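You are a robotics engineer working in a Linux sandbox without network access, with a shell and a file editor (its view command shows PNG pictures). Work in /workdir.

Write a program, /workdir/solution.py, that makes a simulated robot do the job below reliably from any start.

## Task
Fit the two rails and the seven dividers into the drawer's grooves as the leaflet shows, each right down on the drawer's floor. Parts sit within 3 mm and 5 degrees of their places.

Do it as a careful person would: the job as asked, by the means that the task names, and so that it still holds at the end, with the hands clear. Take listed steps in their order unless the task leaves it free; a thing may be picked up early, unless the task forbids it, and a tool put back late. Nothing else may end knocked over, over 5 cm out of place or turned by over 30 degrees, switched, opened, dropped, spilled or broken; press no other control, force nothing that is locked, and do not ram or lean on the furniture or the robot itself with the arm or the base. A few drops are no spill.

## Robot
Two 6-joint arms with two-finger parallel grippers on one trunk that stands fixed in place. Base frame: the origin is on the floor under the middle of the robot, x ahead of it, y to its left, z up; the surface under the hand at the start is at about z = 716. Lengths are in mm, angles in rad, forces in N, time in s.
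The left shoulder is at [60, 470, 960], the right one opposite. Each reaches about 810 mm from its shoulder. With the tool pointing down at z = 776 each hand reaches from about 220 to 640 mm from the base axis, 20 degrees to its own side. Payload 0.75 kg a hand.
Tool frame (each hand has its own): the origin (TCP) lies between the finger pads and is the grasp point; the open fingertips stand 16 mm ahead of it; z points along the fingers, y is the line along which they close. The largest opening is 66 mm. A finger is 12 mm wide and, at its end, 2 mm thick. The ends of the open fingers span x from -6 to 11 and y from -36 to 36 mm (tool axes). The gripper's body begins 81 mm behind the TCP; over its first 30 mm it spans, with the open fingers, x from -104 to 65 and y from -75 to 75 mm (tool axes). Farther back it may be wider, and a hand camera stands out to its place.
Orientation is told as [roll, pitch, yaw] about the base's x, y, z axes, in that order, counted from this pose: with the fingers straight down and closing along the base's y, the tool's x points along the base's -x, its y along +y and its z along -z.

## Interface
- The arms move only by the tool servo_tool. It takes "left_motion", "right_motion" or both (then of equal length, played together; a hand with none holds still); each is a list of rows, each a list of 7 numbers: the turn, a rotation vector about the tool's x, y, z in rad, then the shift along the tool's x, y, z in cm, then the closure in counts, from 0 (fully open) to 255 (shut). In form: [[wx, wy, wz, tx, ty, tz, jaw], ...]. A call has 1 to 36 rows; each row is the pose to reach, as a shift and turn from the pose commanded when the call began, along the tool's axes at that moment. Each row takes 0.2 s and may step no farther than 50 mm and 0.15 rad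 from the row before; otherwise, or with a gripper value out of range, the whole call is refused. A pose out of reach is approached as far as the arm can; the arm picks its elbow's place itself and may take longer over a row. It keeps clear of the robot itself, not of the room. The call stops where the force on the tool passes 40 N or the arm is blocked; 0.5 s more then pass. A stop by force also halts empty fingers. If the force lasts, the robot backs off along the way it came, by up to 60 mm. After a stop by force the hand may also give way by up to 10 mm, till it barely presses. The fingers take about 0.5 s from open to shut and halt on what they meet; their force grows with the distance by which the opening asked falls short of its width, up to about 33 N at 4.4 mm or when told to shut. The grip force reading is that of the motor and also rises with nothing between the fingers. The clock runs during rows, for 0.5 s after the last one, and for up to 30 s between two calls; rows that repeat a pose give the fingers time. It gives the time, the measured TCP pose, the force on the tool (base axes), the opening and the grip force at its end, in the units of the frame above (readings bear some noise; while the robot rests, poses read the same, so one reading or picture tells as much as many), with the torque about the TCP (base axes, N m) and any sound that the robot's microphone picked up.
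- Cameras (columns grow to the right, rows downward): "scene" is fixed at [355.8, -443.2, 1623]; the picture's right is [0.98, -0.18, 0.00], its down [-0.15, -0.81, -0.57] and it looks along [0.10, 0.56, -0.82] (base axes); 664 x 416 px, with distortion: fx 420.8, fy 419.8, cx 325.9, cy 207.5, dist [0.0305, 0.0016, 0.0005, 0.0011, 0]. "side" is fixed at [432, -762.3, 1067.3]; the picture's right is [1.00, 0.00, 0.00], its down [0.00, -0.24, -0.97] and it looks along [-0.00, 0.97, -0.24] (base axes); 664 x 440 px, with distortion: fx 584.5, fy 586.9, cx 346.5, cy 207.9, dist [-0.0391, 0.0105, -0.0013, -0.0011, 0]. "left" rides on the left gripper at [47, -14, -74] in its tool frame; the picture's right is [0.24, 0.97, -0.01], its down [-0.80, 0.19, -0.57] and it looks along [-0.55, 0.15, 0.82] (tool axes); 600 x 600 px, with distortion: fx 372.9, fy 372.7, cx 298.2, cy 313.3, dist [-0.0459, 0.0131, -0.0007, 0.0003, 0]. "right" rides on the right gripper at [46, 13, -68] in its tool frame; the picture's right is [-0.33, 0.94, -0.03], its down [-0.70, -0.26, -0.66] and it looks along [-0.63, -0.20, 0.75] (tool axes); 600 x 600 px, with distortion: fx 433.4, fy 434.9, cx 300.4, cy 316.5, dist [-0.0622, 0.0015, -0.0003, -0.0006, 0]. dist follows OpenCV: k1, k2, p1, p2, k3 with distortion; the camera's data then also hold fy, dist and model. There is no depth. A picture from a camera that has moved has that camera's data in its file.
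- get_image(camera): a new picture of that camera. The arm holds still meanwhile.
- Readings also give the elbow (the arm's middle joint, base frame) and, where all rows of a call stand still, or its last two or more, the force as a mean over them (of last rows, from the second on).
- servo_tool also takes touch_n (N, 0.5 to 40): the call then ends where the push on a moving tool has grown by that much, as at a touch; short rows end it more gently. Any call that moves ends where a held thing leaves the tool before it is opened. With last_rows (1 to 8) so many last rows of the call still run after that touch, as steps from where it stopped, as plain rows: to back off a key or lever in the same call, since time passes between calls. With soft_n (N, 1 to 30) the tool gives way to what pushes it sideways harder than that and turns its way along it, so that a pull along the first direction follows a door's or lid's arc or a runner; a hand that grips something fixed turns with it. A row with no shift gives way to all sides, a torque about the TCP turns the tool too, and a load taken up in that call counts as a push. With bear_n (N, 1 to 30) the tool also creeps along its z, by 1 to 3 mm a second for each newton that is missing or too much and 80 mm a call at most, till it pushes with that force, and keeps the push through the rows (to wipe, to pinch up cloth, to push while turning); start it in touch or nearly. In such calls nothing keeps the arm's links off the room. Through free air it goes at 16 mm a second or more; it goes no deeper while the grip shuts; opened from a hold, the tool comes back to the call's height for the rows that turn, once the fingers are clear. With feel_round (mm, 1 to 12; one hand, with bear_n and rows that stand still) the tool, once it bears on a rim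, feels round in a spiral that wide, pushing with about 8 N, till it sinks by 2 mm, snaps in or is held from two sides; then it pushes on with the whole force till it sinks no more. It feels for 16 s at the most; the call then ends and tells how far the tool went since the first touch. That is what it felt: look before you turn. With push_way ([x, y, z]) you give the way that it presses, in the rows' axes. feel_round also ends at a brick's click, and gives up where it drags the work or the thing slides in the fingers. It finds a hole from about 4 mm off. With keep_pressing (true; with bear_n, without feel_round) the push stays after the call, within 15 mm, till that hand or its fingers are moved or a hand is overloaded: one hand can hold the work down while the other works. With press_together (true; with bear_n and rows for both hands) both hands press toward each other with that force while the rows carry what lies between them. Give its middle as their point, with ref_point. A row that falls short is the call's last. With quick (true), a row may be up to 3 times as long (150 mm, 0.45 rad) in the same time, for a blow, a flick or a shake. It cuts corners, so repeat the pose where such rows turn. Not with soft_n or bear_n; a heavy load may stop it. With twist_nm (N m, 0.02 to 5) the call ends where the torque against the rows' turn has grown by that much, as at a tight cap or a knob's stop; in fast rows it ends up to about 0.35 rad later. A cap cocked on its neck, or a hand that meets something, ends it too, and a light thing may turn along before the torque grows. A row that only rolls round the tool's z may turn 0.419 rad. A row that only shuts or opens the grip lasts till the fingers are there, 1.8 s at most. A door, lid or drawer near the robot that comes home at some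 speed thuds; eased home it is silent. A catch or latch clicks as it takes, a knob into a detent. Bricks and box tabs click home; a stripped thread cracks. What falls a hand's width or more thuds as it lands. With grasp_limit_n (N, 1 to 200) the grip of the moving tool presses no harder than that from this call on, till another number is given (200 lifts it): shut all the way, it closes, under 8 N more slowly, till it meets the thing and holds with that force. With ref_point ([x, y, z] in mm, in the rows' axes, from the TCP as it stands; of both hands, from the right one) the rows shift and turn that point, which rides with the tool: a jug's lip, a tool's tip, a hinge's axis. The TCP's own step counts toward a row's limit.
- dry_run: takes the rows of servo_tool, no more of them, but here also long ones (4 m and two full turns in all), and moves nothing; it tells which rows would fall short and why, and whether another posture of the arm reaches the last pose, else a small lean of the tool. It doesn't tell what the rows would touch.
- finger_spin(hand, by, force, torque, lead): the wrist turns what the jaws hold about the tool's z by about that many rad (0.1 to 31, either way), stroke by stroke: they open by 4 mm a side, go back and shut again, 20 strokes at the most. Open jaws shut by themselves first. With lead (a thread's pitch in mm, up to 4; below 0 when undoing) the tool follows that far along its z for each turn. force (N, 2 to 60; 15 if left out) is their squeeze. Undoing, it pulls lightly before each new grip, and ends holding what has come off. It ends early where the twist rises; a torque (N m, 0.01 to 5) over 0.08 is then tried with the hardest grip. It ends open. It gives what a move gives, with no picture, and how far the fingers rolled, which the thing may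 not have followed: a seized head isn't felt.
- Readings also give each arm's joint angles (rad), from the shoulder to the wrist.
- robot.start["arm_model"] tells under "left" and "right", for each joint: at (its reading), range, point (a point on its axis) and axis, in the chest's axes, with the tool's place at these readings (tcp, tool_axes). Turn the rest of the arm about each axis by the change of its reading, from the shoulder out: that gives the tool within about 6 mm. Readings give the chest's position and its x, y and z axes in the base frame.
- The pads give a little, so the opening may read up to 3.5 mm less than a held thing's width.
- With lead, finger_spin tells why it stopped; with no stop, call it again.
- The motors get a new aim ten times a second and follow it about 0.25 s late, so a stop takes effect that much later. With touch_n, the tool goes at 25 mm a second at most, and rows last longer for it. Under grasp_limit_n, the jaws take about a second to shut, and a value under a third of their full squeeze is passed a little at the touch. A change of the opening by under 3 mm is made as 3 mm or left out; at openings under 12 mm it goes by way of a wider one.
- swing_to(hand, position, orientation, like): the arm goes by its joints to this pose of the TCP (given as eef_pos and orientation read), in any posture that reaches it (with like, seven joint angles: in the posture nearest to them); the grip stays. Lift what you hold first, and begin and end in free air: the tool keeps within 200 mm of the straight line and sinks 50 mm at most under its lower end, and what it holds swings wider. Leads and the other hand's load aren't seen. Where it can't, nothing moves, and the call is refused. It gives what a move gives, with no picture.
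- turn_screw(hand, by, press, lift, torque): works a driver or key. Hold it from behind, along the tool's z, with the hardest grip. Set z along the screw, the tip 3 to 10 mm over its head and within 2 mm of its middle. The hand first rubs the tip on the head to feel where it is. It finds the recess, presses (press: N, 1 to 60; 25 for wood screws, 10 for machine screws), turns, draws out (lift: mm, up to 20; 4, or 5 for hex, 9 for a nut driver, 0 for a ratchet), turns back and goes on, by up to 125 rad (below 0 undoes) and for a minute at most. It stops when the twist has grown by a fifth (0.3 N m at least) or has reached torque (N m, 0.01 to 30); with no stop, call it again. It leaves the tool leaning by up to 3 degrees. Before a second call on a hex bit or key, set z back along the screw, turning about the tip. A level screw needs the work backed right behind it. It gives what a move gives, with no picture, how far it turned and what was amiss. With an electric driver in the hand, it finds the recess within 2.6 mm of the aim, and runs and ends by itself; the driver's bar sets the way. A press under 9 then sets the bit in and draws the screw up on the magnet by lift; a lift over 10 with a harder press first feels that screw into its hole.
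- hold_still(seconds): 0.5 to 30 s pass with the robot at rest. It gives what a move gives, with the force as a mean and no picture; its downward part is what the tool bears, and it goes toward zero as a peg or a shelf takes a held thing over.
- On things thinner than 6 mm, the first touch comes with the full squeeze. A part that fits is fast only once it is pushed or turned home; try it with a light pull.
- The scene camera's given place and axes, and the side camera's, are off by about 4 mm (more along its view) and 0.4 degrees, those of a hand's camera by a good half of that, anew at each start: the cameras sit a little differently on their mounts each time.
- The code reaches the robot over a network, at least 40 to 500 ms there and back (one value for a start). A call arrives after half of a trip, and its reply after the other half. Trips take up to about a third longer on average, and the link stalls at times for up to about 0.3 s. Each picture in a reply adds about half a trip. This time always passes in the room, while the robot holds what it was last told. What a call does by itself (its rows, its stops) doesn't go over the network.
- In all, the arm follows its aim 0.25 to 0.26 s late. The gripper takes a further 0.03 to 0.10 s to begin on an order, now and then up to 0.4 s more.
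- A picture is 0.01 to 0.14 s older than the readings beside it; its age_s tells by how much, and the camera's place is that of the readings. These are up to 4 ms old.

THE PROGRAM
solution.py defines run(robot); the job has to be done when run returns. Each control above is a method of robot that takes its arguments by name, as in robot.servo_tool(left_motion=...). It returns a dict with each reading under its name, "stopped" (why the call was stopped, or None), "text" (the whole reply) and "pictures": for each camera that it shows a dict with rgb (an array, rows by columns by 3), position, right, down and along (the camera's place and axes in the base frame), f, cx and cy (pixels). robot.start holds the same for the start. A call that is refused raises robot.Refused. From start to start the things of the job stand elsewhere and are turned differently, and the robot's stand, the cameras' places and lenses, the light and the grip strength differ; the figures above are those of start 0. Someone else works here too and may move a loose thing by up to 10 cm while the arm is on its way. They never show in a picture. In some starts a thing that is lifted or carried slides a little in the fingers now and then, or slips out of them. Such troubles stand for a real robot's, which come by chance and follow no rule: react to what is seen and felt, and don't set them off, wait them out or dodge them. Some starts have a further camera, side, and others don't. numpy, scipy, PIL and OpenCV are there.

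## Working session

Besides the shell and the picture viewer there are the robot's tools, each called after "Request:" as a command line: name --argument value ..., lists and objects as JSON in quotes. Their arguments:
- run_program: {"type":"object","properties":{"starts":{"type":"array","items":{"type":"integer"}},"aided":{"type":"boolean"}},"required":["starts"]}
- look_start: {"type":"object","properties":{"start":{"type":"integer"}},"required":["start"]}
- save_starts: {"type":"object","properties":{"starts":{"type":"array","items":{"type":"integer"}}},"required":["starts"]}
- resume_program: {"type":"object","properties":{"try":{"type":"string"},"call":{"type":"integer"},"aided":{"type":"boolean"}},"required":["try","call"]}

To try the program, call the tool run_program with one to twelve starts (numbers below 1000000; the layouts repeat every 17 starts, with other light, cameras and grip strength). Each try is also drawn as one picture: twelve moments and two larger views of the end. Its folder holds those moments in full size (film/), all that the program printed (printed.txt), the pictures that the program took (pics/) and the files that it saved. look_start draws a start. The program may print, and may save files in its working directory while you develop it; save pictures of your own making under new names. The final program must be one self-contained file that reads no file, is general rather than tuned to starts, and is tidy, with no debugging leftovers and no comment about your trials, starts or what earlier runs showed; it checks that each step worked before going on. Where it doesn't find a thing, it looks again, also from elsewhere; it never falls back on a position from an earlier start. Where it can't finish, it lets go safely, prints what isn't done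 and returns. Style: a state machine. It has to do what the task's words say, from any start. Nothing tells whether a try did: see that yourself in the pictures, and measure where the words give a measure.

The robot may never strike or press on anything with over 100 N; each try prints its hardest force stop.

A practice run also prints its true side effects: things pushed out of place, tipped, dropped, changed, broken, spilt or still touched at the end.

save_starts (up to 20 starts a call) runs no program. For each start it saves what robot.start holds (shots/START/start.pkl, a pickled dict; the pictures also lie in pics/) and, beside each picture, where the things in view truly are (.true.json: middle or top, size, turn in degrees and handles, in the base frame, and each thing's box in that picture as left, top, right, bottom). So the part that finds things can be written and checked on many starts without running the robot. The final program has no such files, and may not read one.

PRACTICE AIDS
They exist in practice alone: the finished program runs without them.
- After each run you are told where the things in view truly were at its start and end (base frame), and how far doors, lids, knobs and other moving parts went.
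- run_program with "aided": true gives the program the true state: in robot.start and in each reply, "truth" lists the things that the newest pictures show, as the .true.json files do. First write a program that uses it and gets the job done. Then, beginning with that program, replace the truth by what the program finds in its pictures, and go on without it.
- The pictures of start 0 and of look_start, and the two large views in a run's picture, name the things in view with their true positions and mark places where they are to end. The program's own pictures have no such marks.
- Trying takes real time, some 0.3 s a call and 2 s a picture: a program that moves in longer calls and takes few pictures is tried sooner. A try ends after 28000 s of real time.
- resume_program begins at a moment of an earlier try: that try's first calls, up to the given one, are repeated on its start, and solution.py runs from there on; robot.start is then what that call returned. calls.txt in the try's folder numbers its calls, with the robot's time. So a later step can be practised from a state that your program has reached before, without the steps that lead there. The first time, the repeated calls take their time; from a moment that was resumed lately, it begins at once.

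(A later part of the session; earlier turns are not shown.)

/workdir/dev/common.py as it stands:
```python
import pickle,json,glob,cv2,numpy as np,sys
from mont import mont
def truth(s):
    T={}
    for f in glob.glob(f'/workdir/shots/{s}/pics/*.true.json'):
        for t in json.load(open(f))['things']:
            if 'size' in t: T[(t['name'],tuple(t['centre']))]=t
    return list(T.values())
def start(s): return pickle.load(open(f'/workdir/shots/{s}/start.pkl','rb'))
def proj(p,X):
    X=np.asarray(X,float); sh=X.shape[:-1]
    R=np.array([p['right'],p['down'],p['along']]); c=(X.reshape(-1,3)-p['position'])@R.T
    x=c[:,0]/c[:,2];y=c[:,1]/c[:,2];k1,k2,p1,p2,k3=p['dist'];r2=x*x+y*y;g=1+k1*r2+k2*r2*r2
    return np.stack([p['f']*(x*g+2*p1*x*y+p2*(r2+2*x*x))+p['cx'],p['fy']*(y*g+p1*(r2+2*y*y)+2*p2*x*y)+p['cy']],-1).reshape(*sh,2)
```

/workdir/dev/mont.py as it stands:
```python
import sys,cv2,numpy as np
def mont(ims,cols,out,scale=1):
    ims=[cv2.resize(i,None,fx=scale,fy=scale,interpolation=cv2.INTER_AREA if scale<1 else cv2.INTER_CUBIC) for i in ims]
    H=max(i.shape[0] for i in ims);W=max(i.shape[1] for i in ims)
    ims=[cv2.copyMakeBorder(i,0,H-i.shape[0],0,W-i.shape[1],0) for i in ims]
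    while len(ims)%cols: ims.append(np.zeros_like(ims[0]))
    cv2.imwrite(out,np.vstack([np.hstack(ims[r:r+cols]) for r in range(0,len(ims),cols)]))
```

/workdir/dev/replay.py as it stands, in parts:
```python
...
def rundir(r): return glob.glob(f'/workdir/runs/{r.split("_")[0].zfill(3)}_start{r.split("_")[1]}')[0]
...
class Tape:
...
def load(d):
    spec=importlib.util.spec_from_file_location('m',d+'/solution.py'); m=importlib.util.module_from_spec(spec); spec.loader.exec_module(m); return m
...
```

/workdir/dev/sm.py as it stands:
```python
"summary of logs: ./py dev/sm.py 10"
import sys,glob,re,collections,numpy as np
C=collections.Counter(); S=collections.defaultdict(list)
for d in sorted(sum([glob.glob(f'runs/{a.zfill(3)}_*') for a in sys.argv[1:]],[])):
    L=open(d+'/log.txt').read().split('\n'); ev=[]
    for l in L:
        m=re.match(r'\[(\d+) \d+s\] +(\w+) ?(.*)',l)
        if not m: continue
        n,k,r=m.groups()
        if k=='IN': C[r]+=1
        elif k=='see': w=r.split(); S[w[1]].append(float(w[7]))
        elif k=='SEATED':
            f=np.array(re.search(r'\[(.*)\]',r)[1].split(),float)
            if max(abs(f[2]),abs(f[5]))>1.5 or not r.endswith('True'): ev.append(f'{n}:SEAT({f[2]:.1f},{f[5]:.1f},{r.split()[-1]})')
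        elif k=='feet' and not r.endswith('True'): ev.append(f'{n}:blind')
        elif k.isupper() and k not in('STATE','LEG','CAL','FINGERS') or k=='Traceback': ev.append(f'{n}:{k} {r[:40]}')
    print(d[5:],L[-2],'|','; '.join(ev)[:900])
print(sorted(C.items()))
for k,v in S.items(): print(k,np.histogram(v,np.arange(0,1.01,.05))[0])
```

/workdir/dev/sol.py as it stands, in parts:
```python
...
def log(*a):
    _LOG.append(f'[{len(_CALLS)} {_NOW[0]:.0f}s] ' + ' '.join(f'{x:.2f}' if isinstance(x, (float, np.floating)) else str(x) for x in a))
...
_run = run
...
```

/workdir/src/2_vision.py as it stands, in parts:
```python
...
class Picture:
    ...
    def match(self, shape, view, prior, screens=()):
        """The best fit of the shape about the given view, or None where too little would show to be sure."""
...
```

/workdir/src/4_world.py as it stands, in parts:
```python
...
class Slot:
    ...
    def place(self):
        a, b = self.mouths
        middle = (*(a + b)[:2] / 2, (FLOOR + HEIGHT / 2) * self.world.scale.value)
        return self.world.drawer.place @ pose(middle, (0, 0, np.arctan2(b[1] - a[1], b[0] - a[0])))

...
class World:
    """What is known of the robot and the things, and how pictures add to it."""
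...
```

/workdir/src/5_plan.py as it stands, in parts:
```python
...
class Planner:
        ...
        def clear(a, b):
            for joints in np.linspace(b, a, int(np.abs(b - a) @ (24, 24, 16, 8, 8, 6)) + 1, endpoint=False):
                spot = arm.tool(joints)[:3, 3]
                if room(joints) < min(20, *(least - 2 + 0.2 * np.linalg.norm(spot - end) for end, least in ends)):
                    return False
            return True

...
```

View /workdir/view/a.png

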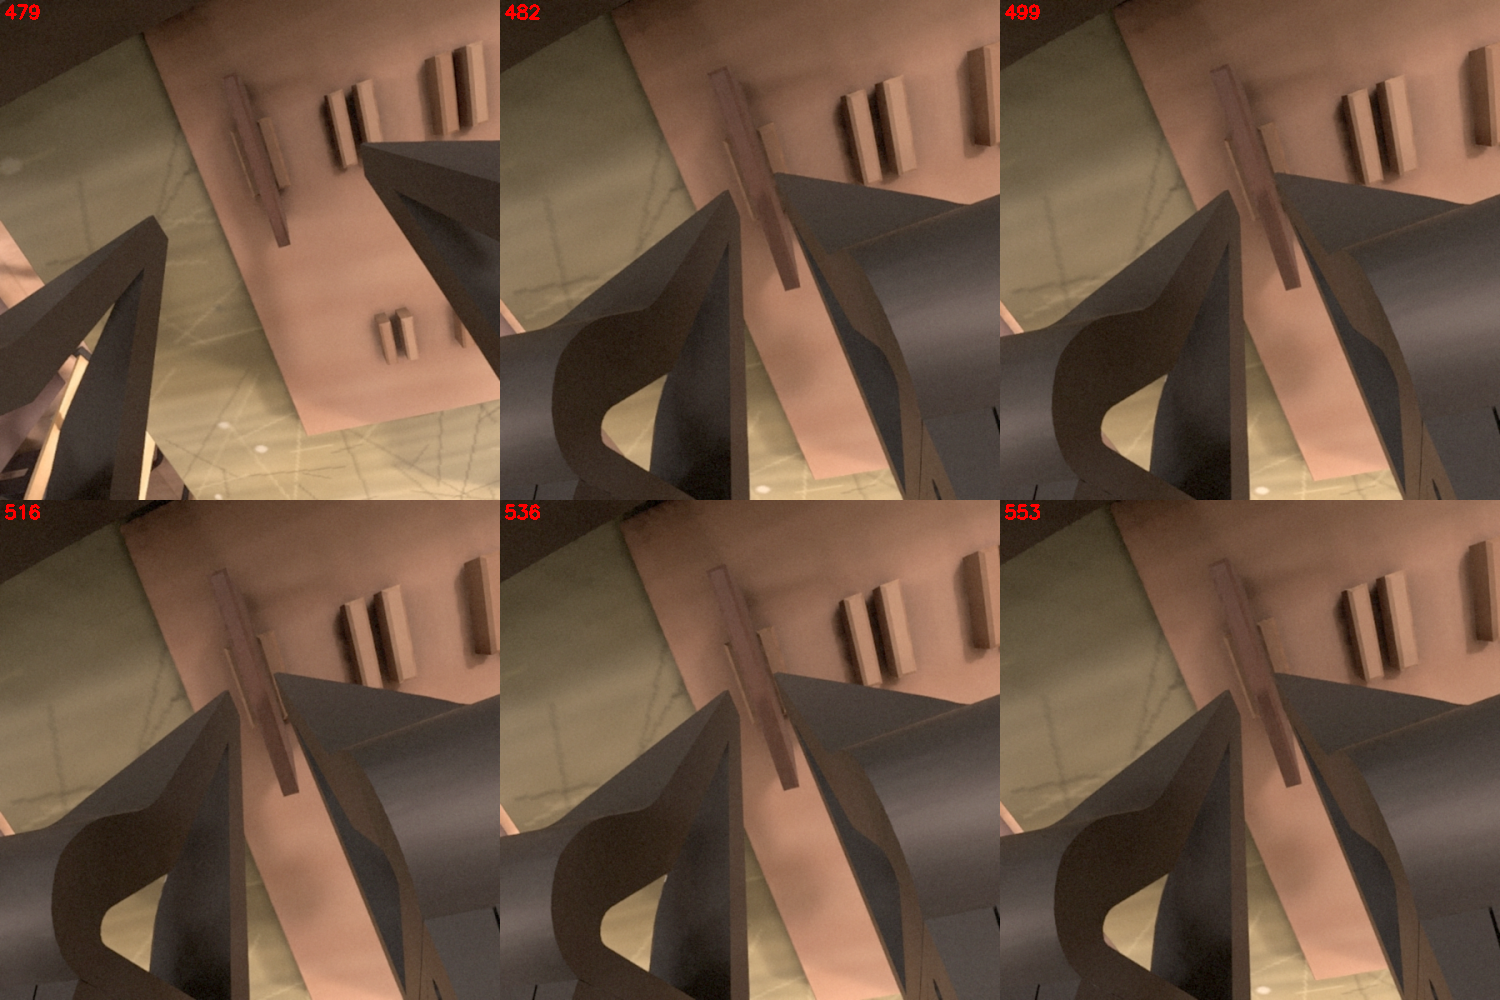

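```bash
cd /workdir && cat > dev/ms.py <<'E'
import re,glob,sys,numpy as np
from collections import defaultdict
np.set_printoptions(precision=2,suppress=True,linewidth=220)
runs=[int(a) for a in sys.argv[1:]]
M=defaultdict(list)
for f in sorted(glob.glob('runs/0*_start*/log.txt')):
    run=int(f.split('/')[1][:3])
    if run not in runs: continue
    state=kind=''
    for l in open(f):
        m=re.match(r'\[(\d+) \S+ (.*)',l)
        if not m: continue
        n,t=int(m[1]),m[2]
        if t.startswith('STATE'): state=t.split()[1]; kind=t.split()[2]
        s=re.match(r'\s+see (\w+) (\w+) n (\d+) sup (\S+) merit (\S+)',t)
        if s and (s[2]==kind or s[2]=='drawer'): M[state,'drawer' if s[2]=='drawer' else 'part'].append((float(s[5]),float(s[4]),int(s[3]),f.split('/')[1].replace('_start','_').lstrip('0'),n))
        c=re.match(r'\s+cand (\w+) (\S+) (\S+) .*TAKEN',t)
        if c: M['cand','part'].append((float(c[3]),0,0,f.split('/')[1].replace('_start','_').lstrip('0'),n))
for k,v in sorted(M.items(),key=lambda kv:kv[0][::-1]):
    v.sort(); print(k,len(v),np.percentile([x[0] for x in v],[1,5,50]),' '.join(f'{x[0]}@{x[3]}:{x[4]}' for x in v[:5]))
E
./py dev/ms.py 12 14 19 22; ./build
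```

```text
('align', 'drawer') 966 [0.44 0.51 0.63] 0.38@19_161:376 0.38@12_117:140 0.39@19_201:411 0.4@19_166:97 0.41@22_310:79
('calibrate', 'drawer') 672 [0.5  0.53 0.63] 0.46@14_151:20 0.47@14_150:29 0.48@19_161:16 0.48@19_161:14 0.48@22_316:25
('carry', 'drawer') 979 [0.45 0.51 0.62] 0.31@12_117:259 0.34@19_180:80 0.4@14_151:292 0.41@22_316:81 0.42@19_166:94
('check', 'drawer') 870 [0.48 0.52 0.64] 0.42@19_201:432 0.43@14_152:394 0.44@12_112:626 0.46@14_152:201 0.46@14_150:537
('enter_lead', 'drawer') 1336 [0.45 0.52 0.63] 0.36@22_316:93 0.37@12_117:147 0.38@19_201:416 0.38@14_163:90 0.38@22_316:90
('enter_tail', 'drawer') 1148 [0.45 0.51 0.63] 0.29@12_135:172 0.34@12_117:151 0.35@22_316:97 0.36@14_151:173 0.36@14_163:94
('find_drawer', 'drawer') 124 [0.41 0.45 0.58] 0.33@19_166:3 0.41@12_115:3 0.42@19_183:3 0.42@12_104:3 0.45@14_158:3
('inspect', 'drawer') 96 [0.51 0.53 0.65] 0.42@12_116:528 0.51@19_197:542 0.51@12_104:541 0.52@22_310:477 0.53@12_117:413
('lower', 'drawer') 1379 [0.39 0.49 0.63] 0.31@14_151:176 0.32@19_184:473 0.32@14_163:97 0.33@12_115:258 0.33@12_104:254
('press', 'drawer') 2 [0.67 0.67 0.67] 0.67@12_105:108 0.67@12_133:169
('set_down', 'drawer') 1 [0.64 0.64 0.64] 0.64@19_167:726
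('survey', 'drawer') 477 [0.53 0.58 0.68] 0.48@19_184:192 0.52@14_152:161 0.52@14_150:45 0.52@14_152:157 0.52@12_133:39
('align', 'part') 1089 [0.34 0.44 0.64] -0.21@19_184:81 -0.08@12_115:93 -0.05@19_218:84 0.05@12_115:92 0.16@12_135:111
('approach', 'part') 642 [0.36 0.43 0.6 ] 0.34@19_183:185 0.34@14_155:47 0.35@19_183:202 0.36@19_183:535 0.36@22_316:228
('cand', 'part') 452 [0.43 0.49 0.64] 0.37@19_183:200 0.37@19_183:505 0.4@19_183:123 0.4@19_183:488 0.42@19_183:533
('carry', 'part') 1093 [0.33 0.44 0.64] -0.21@19_184:78 -0.01@19_218:81 0.09@12_115:90 0.11@12_135:108 0.21@14_152:115
('check', 'part') 962 [0.29 0.37 0.57] -0.08@12_115:109 0.1@14_157:283 0.15@19_165:444 0.22@22_316:163 0.23@19_165:128
('enter_lead', 'part') 1482 [0.28 0.43 0.64] -0.21@19_184:86 -0.02@12_115:96 -0.02@19_218:91 0.04@12_133:89 0.1@12_115:95
('enter_tail', 'part') 1255 [0.17 0.44 0.63] -0.35@12_133:99 -0.24@12_133:93 -0.17@12_133:96 -0.03@12_135:125 0.0@19_161:455
('lower', 'part') 1672 [0.03 0.25 0.59] -0.72@19_201:107 -0.39@19_201:103 -0.16@19_184:103 -0.14@22_310:284 -0.12@12_111:288
('pick', 'part') 642 [0.25 0.41 0.63] 0.21@19_183:493 0.21@19_183:188 0.22@19_183:538 0.22@19_183:511 0.23@19_183:205
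('set_down', 'part') 412 [0.23 0.45 0.62] 0.02@14_157:433 0.02@14_157:436 0.09@19_201:114 0.13@19_167:727 0.22@19_167:723
1879 solution.py
```

Request:
run_program --starts '[353]' --aided true

```text
start 353: the program ran to its end; ended at 1762 s after 771 calls; force stops 0; side effects: none; picture: runs/024_start353/film.png
truly, at the start (base frame, mm): grooved rail middle [350.0, 344.0, 764.0], turned 162.0 degrees; grooved rail middle [372.0, 410.0, 764.0], turned -20.0 degrees; long divider middle [254.0, -173.0, 764.0], turned 88.0 degrees; long divider middle [252.0, -226.0, 764.0], turned 88.0 degrees; short divider middle [398.0, -202.0, 764.0], turned 71.0 degrees; short divider middle [404.0, -232.0, 764.0], turned 88.0 degrees; short divider middle [397.0, -308.0, 764.0], turned 105.0 degrees; medium divider middle [249.0, -301.0, 764.0], turned 88.0 degrees; medium divider middle [248.0, -334.0, 764.0], turned 88.0 degrees; cutlery drawer middle [347.0, 87.0, 788.0], turned -92.0 degrees; drawer job board middle [346.0, 64.0, 738.0], turned -92.0 degrees; drawer leaflet middle [617.0, 54.0, 927.0], turned -92.0 degrees; drawer leaflet riser middle [619.0, 54.0, 760.0], turned -92.0 degrees
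truly, at the end (base frame, mm): grooved rail middle [321.0, 64.0, 774.0], turned 88.0 degrees; grooved rail middle [388.0, 62.0, 774.0], turned -92.0 degrees; long divider middle [271.0, 115.0, 774.0], turned -92.0 degrees; long divider middle [266.0, -31.0, 774.0], turned 88.0 degrees; short divider middle [355.0, 63.0, 774.0], turned 88.0 degrees; short divider middle [351.0, -35.0, 774.0], turned 88.0 degrees; short divider middle [358.0, 161.0, 774.0], turned -92.0 degrees; medium divider middle [432.0, 109.0, 774.0], turned -92.0 degrees; medium divider middle [429.0, 12.0, 774.0], turned -92.0 degrees; cutlery drawer middle [347.0, 87.0, 788.0], turned -92.0 degrees; work light switch middle [24.0, -612.0, 1072.0], turned to 25.0 degrees (shut -25.0, open 25.0); drawer job board middle [346.0, 64.0, 738.0], turned -92.0 degrees
truly, parts that move: work light switch turns from -25 (shut) to 25 (open) degrees: 25 at the start, 25 to 25 on the way, 25 at the end
All parts are fitted.
```

```bash
cd /workdir && ./py dev/ms.py 24 && ./py dev/sm.py 24 | cut -c1-600 | head -30; grep -nE 'STATE (approach|pick|survey)|UNSEEN|see right medium|cand medium.*TAKEN' runs/024_start353/log.txt | tail -50 | cut -c1-150
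```

```text
('align', 'drawer') 18 [0.44 0.49 0.6 ] 0.43@24_353:91 0.5@24_353:284 0.5@24_353:744 0.58@24_353:743 0.58@24_353:341
('calibrate', 'drawer') 14 [0.48 0.49 0.61] 0.48@24_353:27 0.5@24_353:16 0.53@24_353:35 0.54@24_353:33 0.59@24_353:25
('carry', 'drawer') 18 [0.46 0.48 0.59] 0.45@24_353:88 0.48@24_353:741 0.49@24_353:281 0.55@24_353:57 0.58@24_353:477
('check', 'drawer') 18 [0.49 0.52 0.61] 0.48@24_353:111 0.53@24_353:304 0.55@24_353:763 0.57@24_353:762 0.57@24_353:503
('enter_lead', 'drawer') 26 [0.46 0.5  0.62] 0.45@24_353:95 0.5@24_353:288 0.51@24_353:165 0.52@24_353:750 0.52@24_353:162
('enter_tail', 'drawer') 17 [0.46 0.5  0.61] 0.45@24_353:99 0.51@24_353:292 0.52@24_353:169 0.52@24_353:754 0.52@24_353:100
('find_drawer', 'drawer') 2 [0.51 0.51 0.54] 0.51@24_353:3 0.58@24_353:3
('inspect', 'drawer') 2 [0.62 0.62 0.67] 0.62@24_353:766 0.71@24_353:769
('lower', 'drawer') 26 [0.33 0.42 0.57] 0.3@24_353:354 0.4@24_353:103 0.46@24_353:175 0.46@24_353:102 0.46@24_353:105
('survey', 'drawer') 99 [0.54 0.6  0.67] 0.4@24_353:689 0.54@24_353:229 0.55@24_353:120 0.56@24_353:521 0.58@24_353:196
('align', 'part') 20 [0.42 0.43 0.66] 0.42@24_353:416 0.43@24_353:156 0.47@24_353:340 0.48@24_353:59 0.55@24_353:415
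('approach', 'part') 29 [0.28 0.3  0.37] 0.27@24_353:729 0.29@24_353:506 0.32@24_353:693 0.32@24_353:568 0.32@24_353:620
('cand', 'part') 49 [0.37 0.37 0.51] 0.37@24_353:198 0.37@24_353:531 0.37@24_353:672 0.38@24_353:122 0.38@24_353:267
('carry', 'part') 20 [0.49 0.5  0.6 ] 0.49@24_353:88 0.5@24_353:153 0.52@24_353:372 0.53@24_353:337 0.55@24_353:281
('check', 'part') 20 [0.33 0.38 0.52] 0.32@24_353:502 0.38@24_353:399 0.4@24_353:359 0.42@24_353:76 0.43@24_353:444
('enter_lead', 'part') 28 [0.43 0.44 0.6 ] 0.43@24_353:161 0.43@24_353:425 0.45@24_353:343 0.46@24_353:164 0.47@24_353:422
('enter_tail', 'part') 19 [0.47 0.49 0.6 ] 0.47@24_353:168 0.49@24_353:292 0.5@24_353:347 0.51@24_353:432 0.51@24_353:99
('lower', 'part') 36 [0.31 0.35 0.57] 0.3@24_353:174 0.34@24_353:171 0.35@24_353:392 0.35@24_353:496 0.37@24_353:393
('pick', 'part') 29 [0.12 0.14 0.21] 0.11@24_353:679 0.13@24_353:554 0.15@24_353:536 0.17@24_353:696 0.18@24_353:509
('set_down', 'part') 6 [0.38 0.38 0.43] 0.38@24_353:140 0.38@24_353:316 0.41@24_353:325 0.46@24_353:133 0.47@24_353:463
024_start353 [771 1762s] real 1804.59 cpu 260.67 | 186:UNSEEN before pick; 203:UNSEEN before pick; 221:UNSEEN before pick; 238:UNSEEN before pick; 255:UNSEEN before pick; 509:UNSEEN before pick; 536:UNSEEN before pick; 554:UNSEEN before pick; 571:UNSEEN before pick; 588:UNSEEN before pick; 606:UNSEEN before pick; 623:UNSEEN before pick; 641:UNSEEN before pick; 660:UNSEEN before pick; 679:UNSEEN before pick; 696:UNSEEN before pick; 714:UNSEEN before pick
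[('long 0 0', 1), ('long 0 1.50', 1), ('long 1 0', 2), ('medium 0 0', 2), ('medium 1 0', 2), ('rail 0 0', 2), ('rail 1 0', 2), ('short 0 0', 1), ('short 0 1.50', 1), ('short 0 2.50', 1), ('short 1 0', 3)]
drawer [ 0  0  0  0  0  1  0  0  3 11 20 42 54 73 24 11  1  0  0  0]
rail [ 0  0  2  5  5  5  9 10 16 24 37 35 13 34 25  6  1  0  0  0]
long [0 0 0 0 5 3 1 4 5 6 3 9 3 5 6 2 0 0 0 0]
short [ 0  0  0  0  0  0  1  4  9  7 13  7  8 12  1  0  1  0  0  0]
medium [ 0  0  3  5  5  2 11  3  1  2  2  6  4 10  6  2  0  0  0  0]
1078:[623 1396s] UNSEEN before pick
1079:[625 1401s] STATE survey medium divider in groove 4
1090:[636 1429s]   cand medium 178.86 0.38 [ 244.54 -337.13  763.61] -0.06 free TAKEN
1093:[636 1429s] STATE approach medium divider in groove 4
1094:[638 1434s]   see right medium n 447 sup 0.33 merit 0.33 [ 1.35  0.36 -0.23 -0.27 -0.11  4.03]
1095:[638 1434s] STATE pick medium divider in groove 4
1096:[641 1439s]   see right medium n 398 sup 0.21 merit 0.20 [-0.01  0.18  0.03 -0.04 -0.04  0.13]
1097:[641 1439s] UNSEEN before pick
1098:[643 1444s] STATE survey medium divider in groove 4
1109:[653 1471s]   cand medium 236.26 0.42 [ 245.22 -337.06  763.6 ] -0.05 free TAKEN
1112:[653 1471s] STATE approach medium divider in groove 4
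1113:[655 1476s]   see right medium n 444 sup 0.34 merit 0.34 [-0.41  0.29  0.43  0.08 -0.38 -3.37]
1114:[655 1476s] STATE pick medium divider in groove 4
1115:[660 1485s]   see right medium n 391 sup 0.20 merit 0.19 [-0.01  0.09  0.01  0.02 -0.05 -0.34]
1116:[660 1485s] UNSEEN before pick
1117:[662 1490s] STATE survey medium divider in groove 4
1128:[672 1514s]   cand medium 182.60 0.37 [ 245.05 -336.74  763.62] -0.05 free TAKEN
1131:[672 1514s] STATE approach medium divider in groove 4
1132:[674 1519s]   see right medium n 447 sup 0.34 merit 0.34 [ 0.48  0.   -0.83 -0.33  0.47 -2.63]
1133:[674 1519s] STATE pick medium divider in groove 4
1134:[679 1528s]   see right medium n 456 sup 0.15 merit 0.11 [-0.3  -1.15 -0.03 -0.34  0.56  2.34]
1135:[679 1528s] UNSEEN before pick
1136:[681 1532s] STATE survey medium divider in groove 4
1147:[691 1556s]   cand medium 364.41 0.51 [ 245.5  -336.85  763.6 ] -0.06 free TAKEN
1150:[691 1556s] STATE approach medium divider in groove 4
1151:[693 1561s]   see right medium n 518 sup 0.32 merit 0.32 [-0.5   0.28  0.41 -0.73 -0.12  5.7 ]
1152:[693 1561s] STATE pick medium divider in groove 4
1153:[696 1565s]   see right medium n 455 sup 0.18 merit 0.17 [ 0.66 -0.33 -0.07 -1.31 -0.3   0.29]
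1154:[696 1565s] UNSEEN before pick
1155:[698 1570s] STATE survey medium divider in groove 4
1166:[709 1600s]   cand medium 227.23 0.46 [ 245.09 -336.96  763.6 ] -0.05 free TAKEN
1169:[709 1600s] STATE approach medium divider in groove 4
1170:[711 1606s]   see right medium n 450 sup 0.34 merit 0.34 [ 0.16  0.33  0.38  0.53 -0.43 -7.44]
1171:[711 1606s] STATE pick medium divider in groove 4
1172:[714 1610s]   see right medium n 476 sup 0.20 merit 0.19 [ 0.54 -0.16 -0.05 -2.01 -0.17  1.55]
1173:[714 1610s] UNSEEN before pick
1174:[716 1615s] STATE survey medium divider in groove 4
1185:[727 1651s]   cand medium 136.00 0.41 [ 244.98 -336.47  763.59] -0.07 free TAKEN
1188:[727 1651s] STATE approach medium divider in groove 4
1189:[729 1657s]   see right medium n 520 sup 0.27 merit 0.27 [-0.02 -0.23  0.2   0.22 -0.19 13.9 ]
1190:[729 1657s] STATE pick medium divider in groove 4
1191:[732 1662s]   see right medium n 485 sup 0.24 merit 0.24 [ 0.04 -0.11 -0.04 -1.83  0.12  0.7 ]
1202:[741 1690s]   see right medium n 339 sup 0.74 merit 0.72 [-0.48  0.18  0.15 -0.45 -1.81 -2.36]
1211:[744 1694s]   see right medium n 337 sup 0.77 merit 0.76 [-0.03  0.02  0.02 -0.48  0.53  0.19]
1224:[750 1704s]   see right medium n 336 sup 0.75 merit 0.75 [-0.03  0.    0.03 -1.04  1.05  0.88]
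1235:[754 1711s]   see right medium n 330 sup 0.72 merit 0.71 [-0.06  0.01  0.03 -1.46  0.61  1.04]
1244:[757 1716s]   see right medium n 315 sup 0.62 merit 0.62 [-0.01 -0.    0.07  1.59  1.15  1.74]
1255:[763 1725s]   see right medium n 529 sup 0.70 merit 0.70 [-0.   -0.2   0.05  2.58  1.05  2.46]
1278:[769 1752s]   see right medium n 91 sup 0.87 merit 0.71 [-0.    0.02 -0.01 -0.04 -0.04 -0.01]
1279:[769 1752s]   see right medium n 85 sup 0.74 merit 0.68 [ 0.   -0.02  0.01  0.34 -1.9  -0.97]
```

```bash
cd /workdir && ./py dev/ov.py 24_353 729:m 732:m 506:m 693:m 19_183 185:l 535:m; grep -h 'cand' runs/024_start353/log.txt | sed -n 1,60p | cut -c1-120; cat dev/vb2.py | head -60
```

```text
[45 106s]   cand rail 1898.26 0.62 [378.9  406.03 763.83] 2.78 free TAKEN
[45 106s]   cand rail 1649.92 0.58 [354.85 340.34 763.83] 2.81 free TAKEN
[122 270s]   cand long 549.72 0.67 [ 253.42 -175.29  763.5 ] 3.09 free TAKEN
[122 270s]   cand long 437.79 0.59 [ 250.72 -229.1   763.5 ] -0.04 free TAKEN
[122 270s]   cand short 428.18 0.62 [ 402.1  -236.84  763.55] -0.05 free TAKEN
[122 270s]   cand short 425.09 0.68 [ 394.26 -313.02  763.56] 0.23 free TAKEN
[122 270s]   cand medium 421.43 0.61 [ 261.76 -175.75  763.5 ] -0.05  
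[122 270s]   cand medium 415.99 0.59 [ 262.6  -175.79  763.5 ] 3.09  
[122 270s]   cand short 411.42 0.63 [ 397.26 -206.74  763.55] 2.81 free TAKEN
[122 270s]   cand medium 363.41 0.55 [ 245.06 -175.05  763.5 ] 3.09  
[122 270s]   cand medium 345.54 0.57 [ 241.51 -228.74  763.5 ] -0.05  
[122 270s]   cand medium 337.78 0.54 [ 242.69 -228.83  763.5 ] -0.05  
[122 270s]   cand medium 313.56 0.52 [ 258.81 -229.46  763.5 ] -0.04  
[122 270s]   cand medium 262.24 0.45 [ 406.67 -210.04  763.55] 2.81  
[122 270s]   cand medium 258.64 0.45 [ 245.68 -303.74  763.5 ] -0.05 free TAKEN
[122 270s]   cand medium 256.09 0.48 [ 240.79 -174.76  763.49] -0.04  
[122 270s]   cand medium 248.56 0.46 [ 384.83 -315.44  763.55] 0.24  
[122 270s]   cand medium 242.98 0.43 [ 392.51 -236.2   763.55] 3.09  
[122 270s]   cand medium 219.58 0.42 [ 411.84 -237.26  763.56] 3.11  
[122 270s]   cand medium 199.85 0.41 [ 388.48 -203.83  763.55] 2.81  
[122 270s]   cand medium 195.39 0.42 [ 402.95 -310.83  763.56] 0.24  
[122 270s]   cand medium 177.89 0.39 [ 412.9  -237.04  763.56] 3.09  
[122 270s]   cand medium 157.23 0.38 [ 245.16 -336.9   763.51] 3.09 free TAKEN
[198 441s]   cand short 558.87 0.64 [ 394.26 -313.08  763.53] 0.24 free TAKEN
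[198 441s]   cand short 479.86 0.58 [ 402.08 -237.34  763.53] -0.05 free TAKEN
[198 441s]   cand short 465.35 0.57 [ 397.18 -206.71  763.53] 2.80 free TAKEN
[198 441s]   cand long 452.30 0.50 [ 251.   -228.95  763.47] -0.05 free TAKEN
[198 441s]   cand medium 354.90 0.47 [ 258.67 -229.3   763.47] -0.05  
[198 441s]   cand medium 322.87 0.45 [ 384.45 -315.63  763.52] 0.25  
[198 441s]   cand medium 315.89 0.45 [ 242.7  -228.58  763.47] -0.04  
[198 441s]   cand medium 314.57 0.43 [ 403.9  -311.03  763.53] 0.23  
[198 441s]   cand medium 278.62 0.41 [ 392.07 -236.75  763.53] 3.09  
[198 441s]   cand medium 274.64 0.42 [ 244.76 -303.56  763.47] -0.05 free TAKEN
[198 441s]   cand medium 265.20 0.40 [ 412.07 -237.77  763.54] 3.09  
[198 441s]   cand medium 264.77 0.41 [ 406.21 -209.62  763.53] 2.81  
[198 441s]   cand medium 260.76 0.43 [ 246.24 -303.47  763.47] -0.06  
[198 441s]   cand medium 254.46 0.40 [ 412.03 -237.9   763.54] 3.08  
[198 441s]   cand medium 244.51 0.39 [ 388.27 -203.64  763.53] 2.81  
[198 441s]   cand medium 188.52 0.37 [ 236.05 -228.24  763.46] -0.04  
[198 441s]   cand medium 172.26 0.37 [ 245.16 -336.73  763.47] -0.06 free TAKEN
[215 483s]   cand short 550.89 0.71 [ 394.02 -313.03  763.55] 0.24 free TAKEN
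[215 483s]   cand long 515.85 0.51 [ 250.44 -228.7   763.49] -0.05 free TAKEN
[215 483s]   cand medium 413.69 0.49 [ 259.81 -229.38  763.5 ] -0.05  
[215 483s]   cand short 382.36 0.55 [ 401.74 -236.84  763.56] -0.05 free TAKEN
[215 483s]   cand medium 374.78 0.47 [ 241.6  -228.24  763.49] -0.05  
[215 483s]   cand short 341.51 0.52 [ 396.88 -206.92  763.55] 2.80 free TAKEN
[215 483s]   cand medium 338.97 0.49 [ 402.66 -310.94  763.55] 0.24  
[215 483s]   cand medium 329.38 0.48 [ 384.84 -315.57  763.55] 0.25  
[215 483s]   cand medium 303.81 0.47 [ 245.65 -303.52  763.49] -0.05 free TAKEN
[215 483s]   cand medium 282.99 0.43 [ 244.77 -303.56  763.49] -0.05  
[215 483s]   cand medium 220.16 0.39 [ 406.4  -210.36  763.56] 2.80  
[215 483s]   cand medium 199.88 0.37 [ 412.   -237.15  763.56] -0.04  
[215 483s]   cand medium 141.27 0.34 [ 392.45 -236.54  763.55] -0.04  
[215 483s]   cand medium 130.70 0.35 [ 245.41 -336.44  763.49] -0.05 free 
[215 483s]   cand short 129.19 0.37 [ 239.12 -330.33  763.49] -0.05 free 
[215 483s]   cand medium 106.36 0.33 [ 248.29 -330.75  763.49] -0.03 free 
[233 528s]   cand long 525.39 0.52 [ 250.79 -228.92  763.47] -0.05 free TAKEN
[233 528s]   cand short 510.23 0.63 [ 393.97 -313.11  763.53] 0.24 free TAKEN
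[233 528s]   cand short 445.57 0.55 [ 401.96 -236.98  763.54] -0.05 free TAKEN
[233 528s]   cand medium 439.63 0.51 [ 259.2  -229.36  763.48] -0.05  
import pickle,numpy as np
np.set_printoptions(precision=2,suppress=True,linewidth=200)
D=sum([pickle.load(open(f'/tmp/vb{i}.pkl','rb')) for i in (0,1)],[])
D=[d for d in D if not(d['run']=='010_3' and d['n']>=397)]
def merit(f,w,l): return (f[0]*f[2]+w*f[1]*f[3]-l*f[4])/(f[0]+w*f[1])-f[5]
for grp,sel in (('rail',lambda d:d['kind']=='rail'),('div',lambda d:d['kind']!='rail')):
  for w,l in ((1,0),(.5,0),(.3,0),(.15,0),(.5,.5),(.3,.5),(.3,1),(.15,.5),(.15,1)):
    s=f'{grp} w{w} l{l}'
    for name,q in (('true',(0,1,3,10,50)),('far',(50,90,97,99)),('along',(50,90)),('up',(50,90))):
        v=[merit(d[name],w,l) for d in D if sel(d) and name in d]; s+=f' | {name} {np.percentile(v,q)}'
    print(s)
print()
for d in D:
    if 'true' in d and merit(d['true'],.3,.7)<.3: print(d['run'][4:],d['n'],d['kind'],d['state'],'own' if d['own'] else '','F' if d['fitted'] else '',f"{d['old']:.2f}>{merit(d['true'],.3,.7):.2f}",np.round(d['true'],2).tolist(),end=' | ')
```

View /workdir/view/a.png

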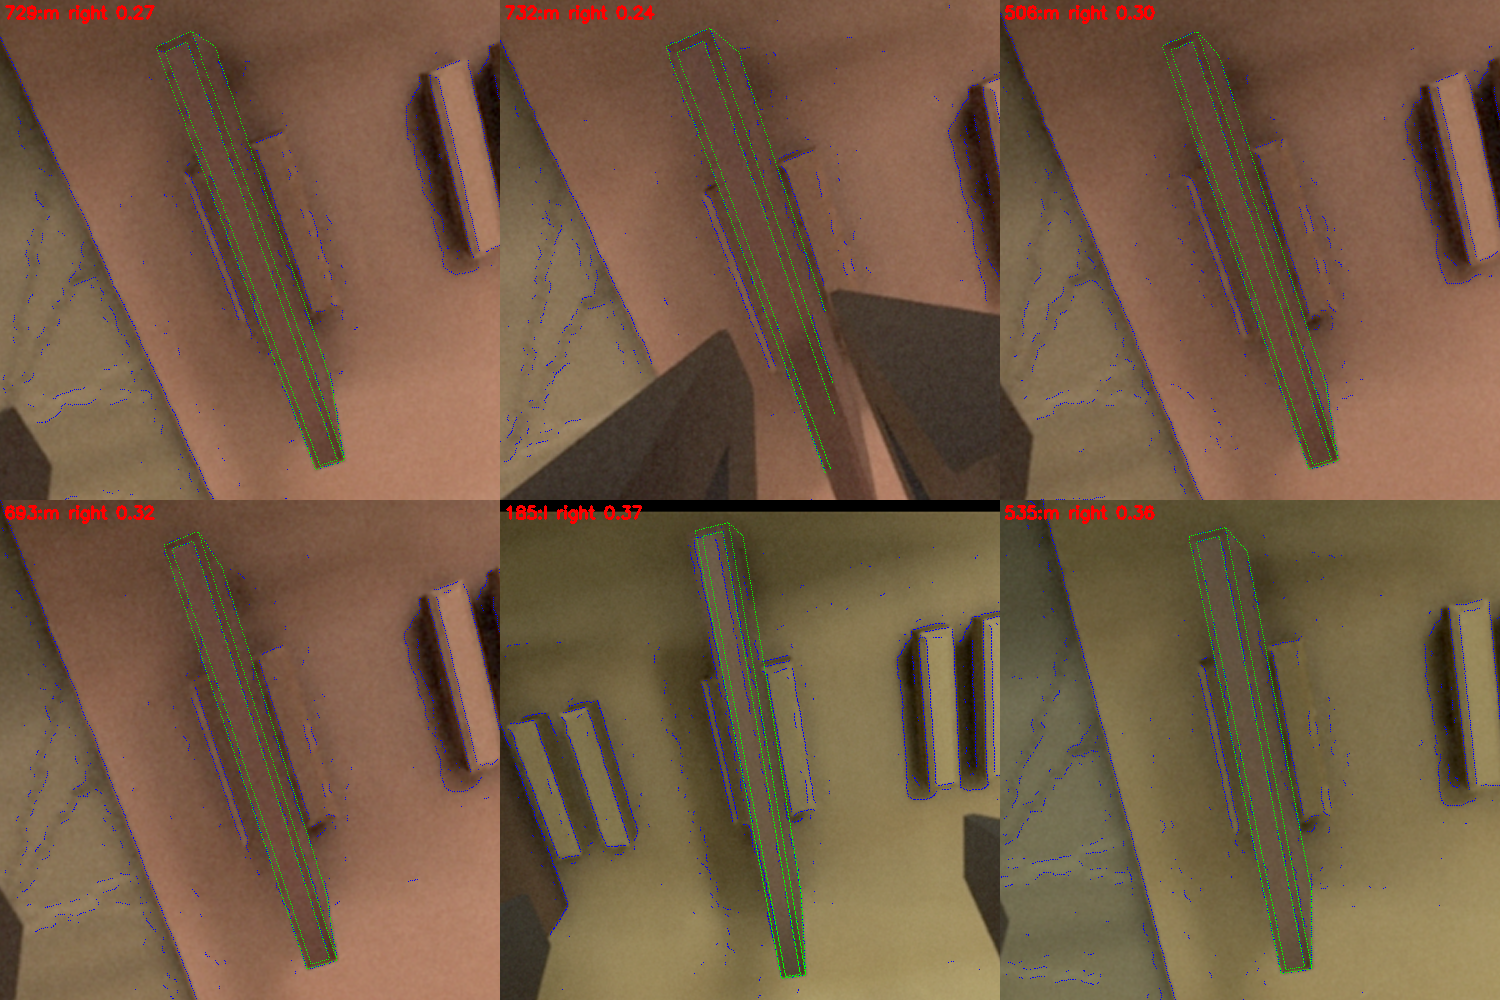

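```bash
cd /workdir && cat dev/replay.py; cat py; cat dev/common.py | head -30
```

```text
"replay a run with its own code; dump every match problem: ./py dev/replay.py 010_9 ..."
import sys,glob,pickle,importlib.util,cv2,numpy as np,zlib
def rundir(r): return glob.glob(f'/workdir/runs/{r.split("_")[0].zfill(3)}_start{r.split("_")[1]}')[0]
class Stop(BaseException): pass
class Tape:
    class Refused(Exception): pass
    def __init__(s,d,upto=None):
        s.start,s.C=pickle.load(open(d+'/calls.pkl','rb')); s.i=0; s.upto=upto or len(s.C)
        num=lambda f:int(f.split('/')[-1].split('_')[0]); s.files=dict(zip([i+1 for i,c in enumerate(s.C) if c[0]=='get_image'],sorted([f for f in glob.glob(d+'/pics/*.png') if num(f)],key=num)))
    def __getattr__(s,n):
        def f(**k):
            if s.i>=s.upto: raise Stop()
            name,kk,o=s.C[s.i]; s.i+=1
            if name!=n: print('diverged at',s.i,name,n); raise Stop()
            if isinstance(o,str): raise s.Refused(o)
            if n=='get_image':
                o=dict(o,pictures={k['camera']:dict(o['pictures'][k['camera']],rgb=cv2.imread(s.files[s.i])[:,:,::-1].copy())})
            return o
        return f
def load(d):
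    spec=importlib.util.spec_from_file_location('m',d+'/solution.py'); m=importlib.util.module_from_spec(spec); spec.loader.exec_module(m); return m
if __name__=='__main__':
  for r in sys.argv[1:]:
    d=rundir(r); m=load(d); t=Tape(d); out=[]; st=['']
    def log(*a):
        if a[0]=='STATE': st[0]=a[1]
    def spy(w,p,b,fit):
        view,sl=w.predict(p.camera,b)
        out.append(dict(n=t.i,file=t.files[t.i],cam=p.camera.name,kind=b.kind,view=view,prior=sl@w.belief.covariance@sl.T,others=[(o.kind,w.view(p.camera.place,o.place)) for o in w.bodies(b)],hidden=zlib.compress(np.packbits(p.hidden).tobytes()),fit=fit.view,merit=fit.merit,state=st[0],own=b.parent is p.camera.parent,held=isinstance(b.parent,m.Arm),fitted=any(s.part is b for s in w.slots)))
    m.spy=spy; m.log=log
    try: m._run(t)
    except Stop: pass
    print(r,t.i,len(t.C),len(out)); pickle.dump(out,open(d+'/probs.pkl','wb'))
#!/bin/bash
export OMP_NUM_THREADS=1 OPENBLAS_NUM_THREADS=1 PYTHONPATH=/workdir/dev:$PYTHONPATH
cd /workdir; exec python "$@"
import pickle,json,glob,cv2,numpy as np,sys
from mont import mont
def truth(s):
    T={}
    for f in glob.glob(f'/workdir/shots/{s}/pics/*.true.json'):
        for t in json.load(open(f))['things']:
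            if 'size' in t: T[(t['name'],tuple(t['centre']))]=t
    return list(T.values())
def start(s): return pickle.load(open(f'/workdir/shots/{s}/start.pkl','rb'))
def proj(p,X):
    X=np.asarray(X,float); sh=X.shape[:-1]
    R=np.array([p['right'],p['down'],p['along']]); c=(X.reshape(-1,3)-p['position'])@R.T
    x=c[:,0]/c[:,2];y=c[:,1]/c[:,2];k1,k2,p1,p2,k3=p['dist'];r2=x*x+y*y;g=1+k1*r2+k2*r2*r2
    return np.stack([p['f']*(x*g+2*p1*x*y+p2*(r2+2*x*x))+p['cx'],p['fy']*(y*g+p1*(r2+2*y*y)+2*p2*x*y)+p['cy']],-1).reshape(*sh,2)
```

```bash
cd /workdir && cat > dev/fc.py <<'E'
"false candidates of the surveys"
from replay import *
np.set_printoptions(precision=2,suppress=True,linewidth=200)
for r in sys.argv[1:]:
    r,*upto=r.split(':')
    d=rundir(r); m=load(d); t=Tape(d,int(upto[0]) if upto else None); got=[]
    w0=m.World.weigh; f0=m.World.find_standing
    def weigh(s,p,kind,place):
        o=w0(s,p,kind,place); got.append((*o,kind)); return o
    def fs(s,pictures,parts,ground,extent):
        got.clear(); f0(s,pictures,parts,ground,extent)
        P=[p.place[:3,3] for p in s.parts if p.known or p.parent]
        far=sorted([g for g in got if min(np.linalg.norm(g[2][:3,3]-p) for p in P)>28],key=lambda g:-g[1])
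        print(r,t.i,len(parts),len(got),'true',[round(max([g[1] for g in got if g[3]==p.kind and np.linalg.norm(g[2][:3,3]-p.place[:3,3])<4],default=0),2).__float__() for p in parts],'false',' '.join(f'{g[3]} {g[1]:.2f}/{g[0]:.0f}' for g in far[:3]),flush=True)
    m.World.weigh=weigh; m.World.find_standing=fs; m.log=lambda *a:None
    try: m._run(t)
    except Stop: pass
E
(./py dev/fc.py 24_353 > /tmp/fc1.txt 2>&1 &) ; timeout 560 ./py dev/fc.py 19_183 > /tmp/fc2.txt 2>&1; sleep 45; cat /tmp/fc1.txt /tmp/fc2.txt
```

```text
24_353 45 2 18 true [0.62, 0.58] false rail 0.53/1294 rail 0.51/1273 rail 0.50/1194
24_353 122 7 54 true [0.67, 0.59, 0.62, 0.68, 0.63, 0.45, 0.38] false long 0.23/-25
24_353 198 6 54 true [0.5, 0.64, 0.58, 0.57, 0.43, 0.37] false medium 0.29/59 short 0.27/29 short 0.26/18
24_353 215 6 54 true [0.51, 0.71, 0.55, 0.52, 0.47, 0.35] false long 0.32/140 short 0.31/80 medium 0.29/72
24_353 233 6 54 true [0.52, 0.63, 0.55, 0.51, 0.47, 0.35] false short 0.33/107 long 0.33/138 long 0.26/10
24_353 233 6 18 true [0.0, 0.0, 0.0, 0.0, 0.0, 0.0] false medium 0.47/64 medium 0.33/83 medium 0.31/12
24_353 250 6 54 true [0.52, 0.61, 0.7, 0.51, 0.43, 0.41] false medium 0.34/155 short 0.30/71 short 0.29/62
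24_353 250 6 0 true [0.0, 0.0, 0.0, 0.0, 0.0, 0.0] false 
24_353 267 6 54 true [0.51, 0.67, 0.59, 0.57, 0.5, 0.38] false long 0.29/58 long 0.18/-126 medium 0.18/-120
24_353 267 6 0 true [0.0, 0.0, 0.0, 0.0, 0.0, 0.0] false 
24_353 521 1 18 true [0.34] false medium 0.46/45 medium 0.23/-33 medium 0.22/-41
24_353 531 1 18 true [0.37] false medium 0.24/-8 medium 0.24/-11 medium 0.24/-11
24_353 549 1 18 true [0.39] false medium 0.23/-23 medium 0.23/-22 medium 0.21/-58
24_353 549 1 0 true [0.0] false 
24_353 566 1 18 true [0.43] false medium 0.29/60 medium 0.27/20 medium 0.26/19
24_353 566 1 0 true [0.0] false 
24_353 583 1 18 true [0.44] false medium 0.27/16 medium 0.24/-13 medium 0.24/-21
24_353 583 1 0 true [0.0] false 
24_353 601 1 18 true [0.45] false medium 0.22/-48 medium 0.21/-77 medium 0.20/-80
24_353 601 1 0 true [0.0] false 
24_353 618 1 18 true [0.38] false medium 0.24/-11 medium 0.24/-17 medium 0.23/-29
24_353 618 1 0 true [0.0] false 
24_353 636 1 18 true [0.38] false medium 0.34/17 medium 0.26/2 medium 0.22/-53
24_353 636 1 0 true [0.0] false 
24_353 653 1 18 true [0.42] false medium 0.56/40 medium 0.24/-15 medium 0.24/-17
24_353 653 1 0 true [0.0] false 
24_353 672 1 18 true [0.37] false medium 0.23/-23 medium 0.23/-32 medium 0.23/-31
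24_353 672 1 0 true [0.0] false 
24_353 691 1 18 true [0.51] false medium 0.24/-23 medium 0.23/-32 medium 0.23/-41
24_353 691 1 0 true [0.0] false 
24_353 709 1 18 true [0.46] false medium 0.62/113 medium 0.21/-63 medium 0.20/-87
24_353 709 1 0 true [0.0] false 
24_353 727 1 18 true [0.41] false medium 0.27/23 medium 0.26/18 medium 0.25/0
24_353 727 1 0 true [0.0] false 
All parts are fitted.
19_183 45 2 18 true [0.49, 0.48] false rail 0.64/68 rail 0.43/814 rail 0.41/747
19_183 123 7 54 true [0.59, 0.5, 0.62, 0.58, 0.55, 0.44, 0.4] false medium 0.36/184
19_183 200 6 54 true [0.49, 0.66, 0.63, 0.55, 0.51, 0.37] false medium 0.32/95 long 0.28/55
19_183 217 6 54 true [0.48, 0.65, 0.56, 0.5, 0.52, 0.31] false medium 0.28/38 short 0.24/-20 medium 0.23/-34
19_183 235 6 54 true [0.55, 0.7, 0.6, 0.55, 0.44, 0.35] false medium 0.38/208 short 0.38/188 long 0.25/-7
19_183 235 6 18 true [0.0, 0.0, 0.0, 0.0, 0.0, 0.0] false medium 0.87/77 medium 0.24/-3 medium 0.24/-14
19_183 478 1 18 true [0.32] false medium 0.27/25 medium 0.24/-6 medium 0.23/-16
19_183 488 1 18 true [0.4] false medium 0.22/-41 medium 0.20/-65 medium 0.19/-83
19_183 505 1 18 true [0.37] false medium 0.22/-46 medium 0.21/-63 medium 0.21/-76
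19_183 505 1 0 true [0.0] false 
19_183 523 1 18 true [0.35] false medium 0.21/-72 medium 0.20/-85 medium 0.19/-91
19_183 523 1 18 true [0.0] false medium 0.47/48 medium 0.42/35 medium 0.40/37
19_183 533 1 18 true [0.42] false medium 0.19/-57 medium 0.19/-102 medium 0.18/-122
19_183 533 1 0 true [0.0] false 
19_183 551 1 18 true [0.44] false medium 0.22/-17 medium 0.20/-44 medium 0.19/-100
19_183 551 1 0 true [0.0] false 
All parts are fitted.
```

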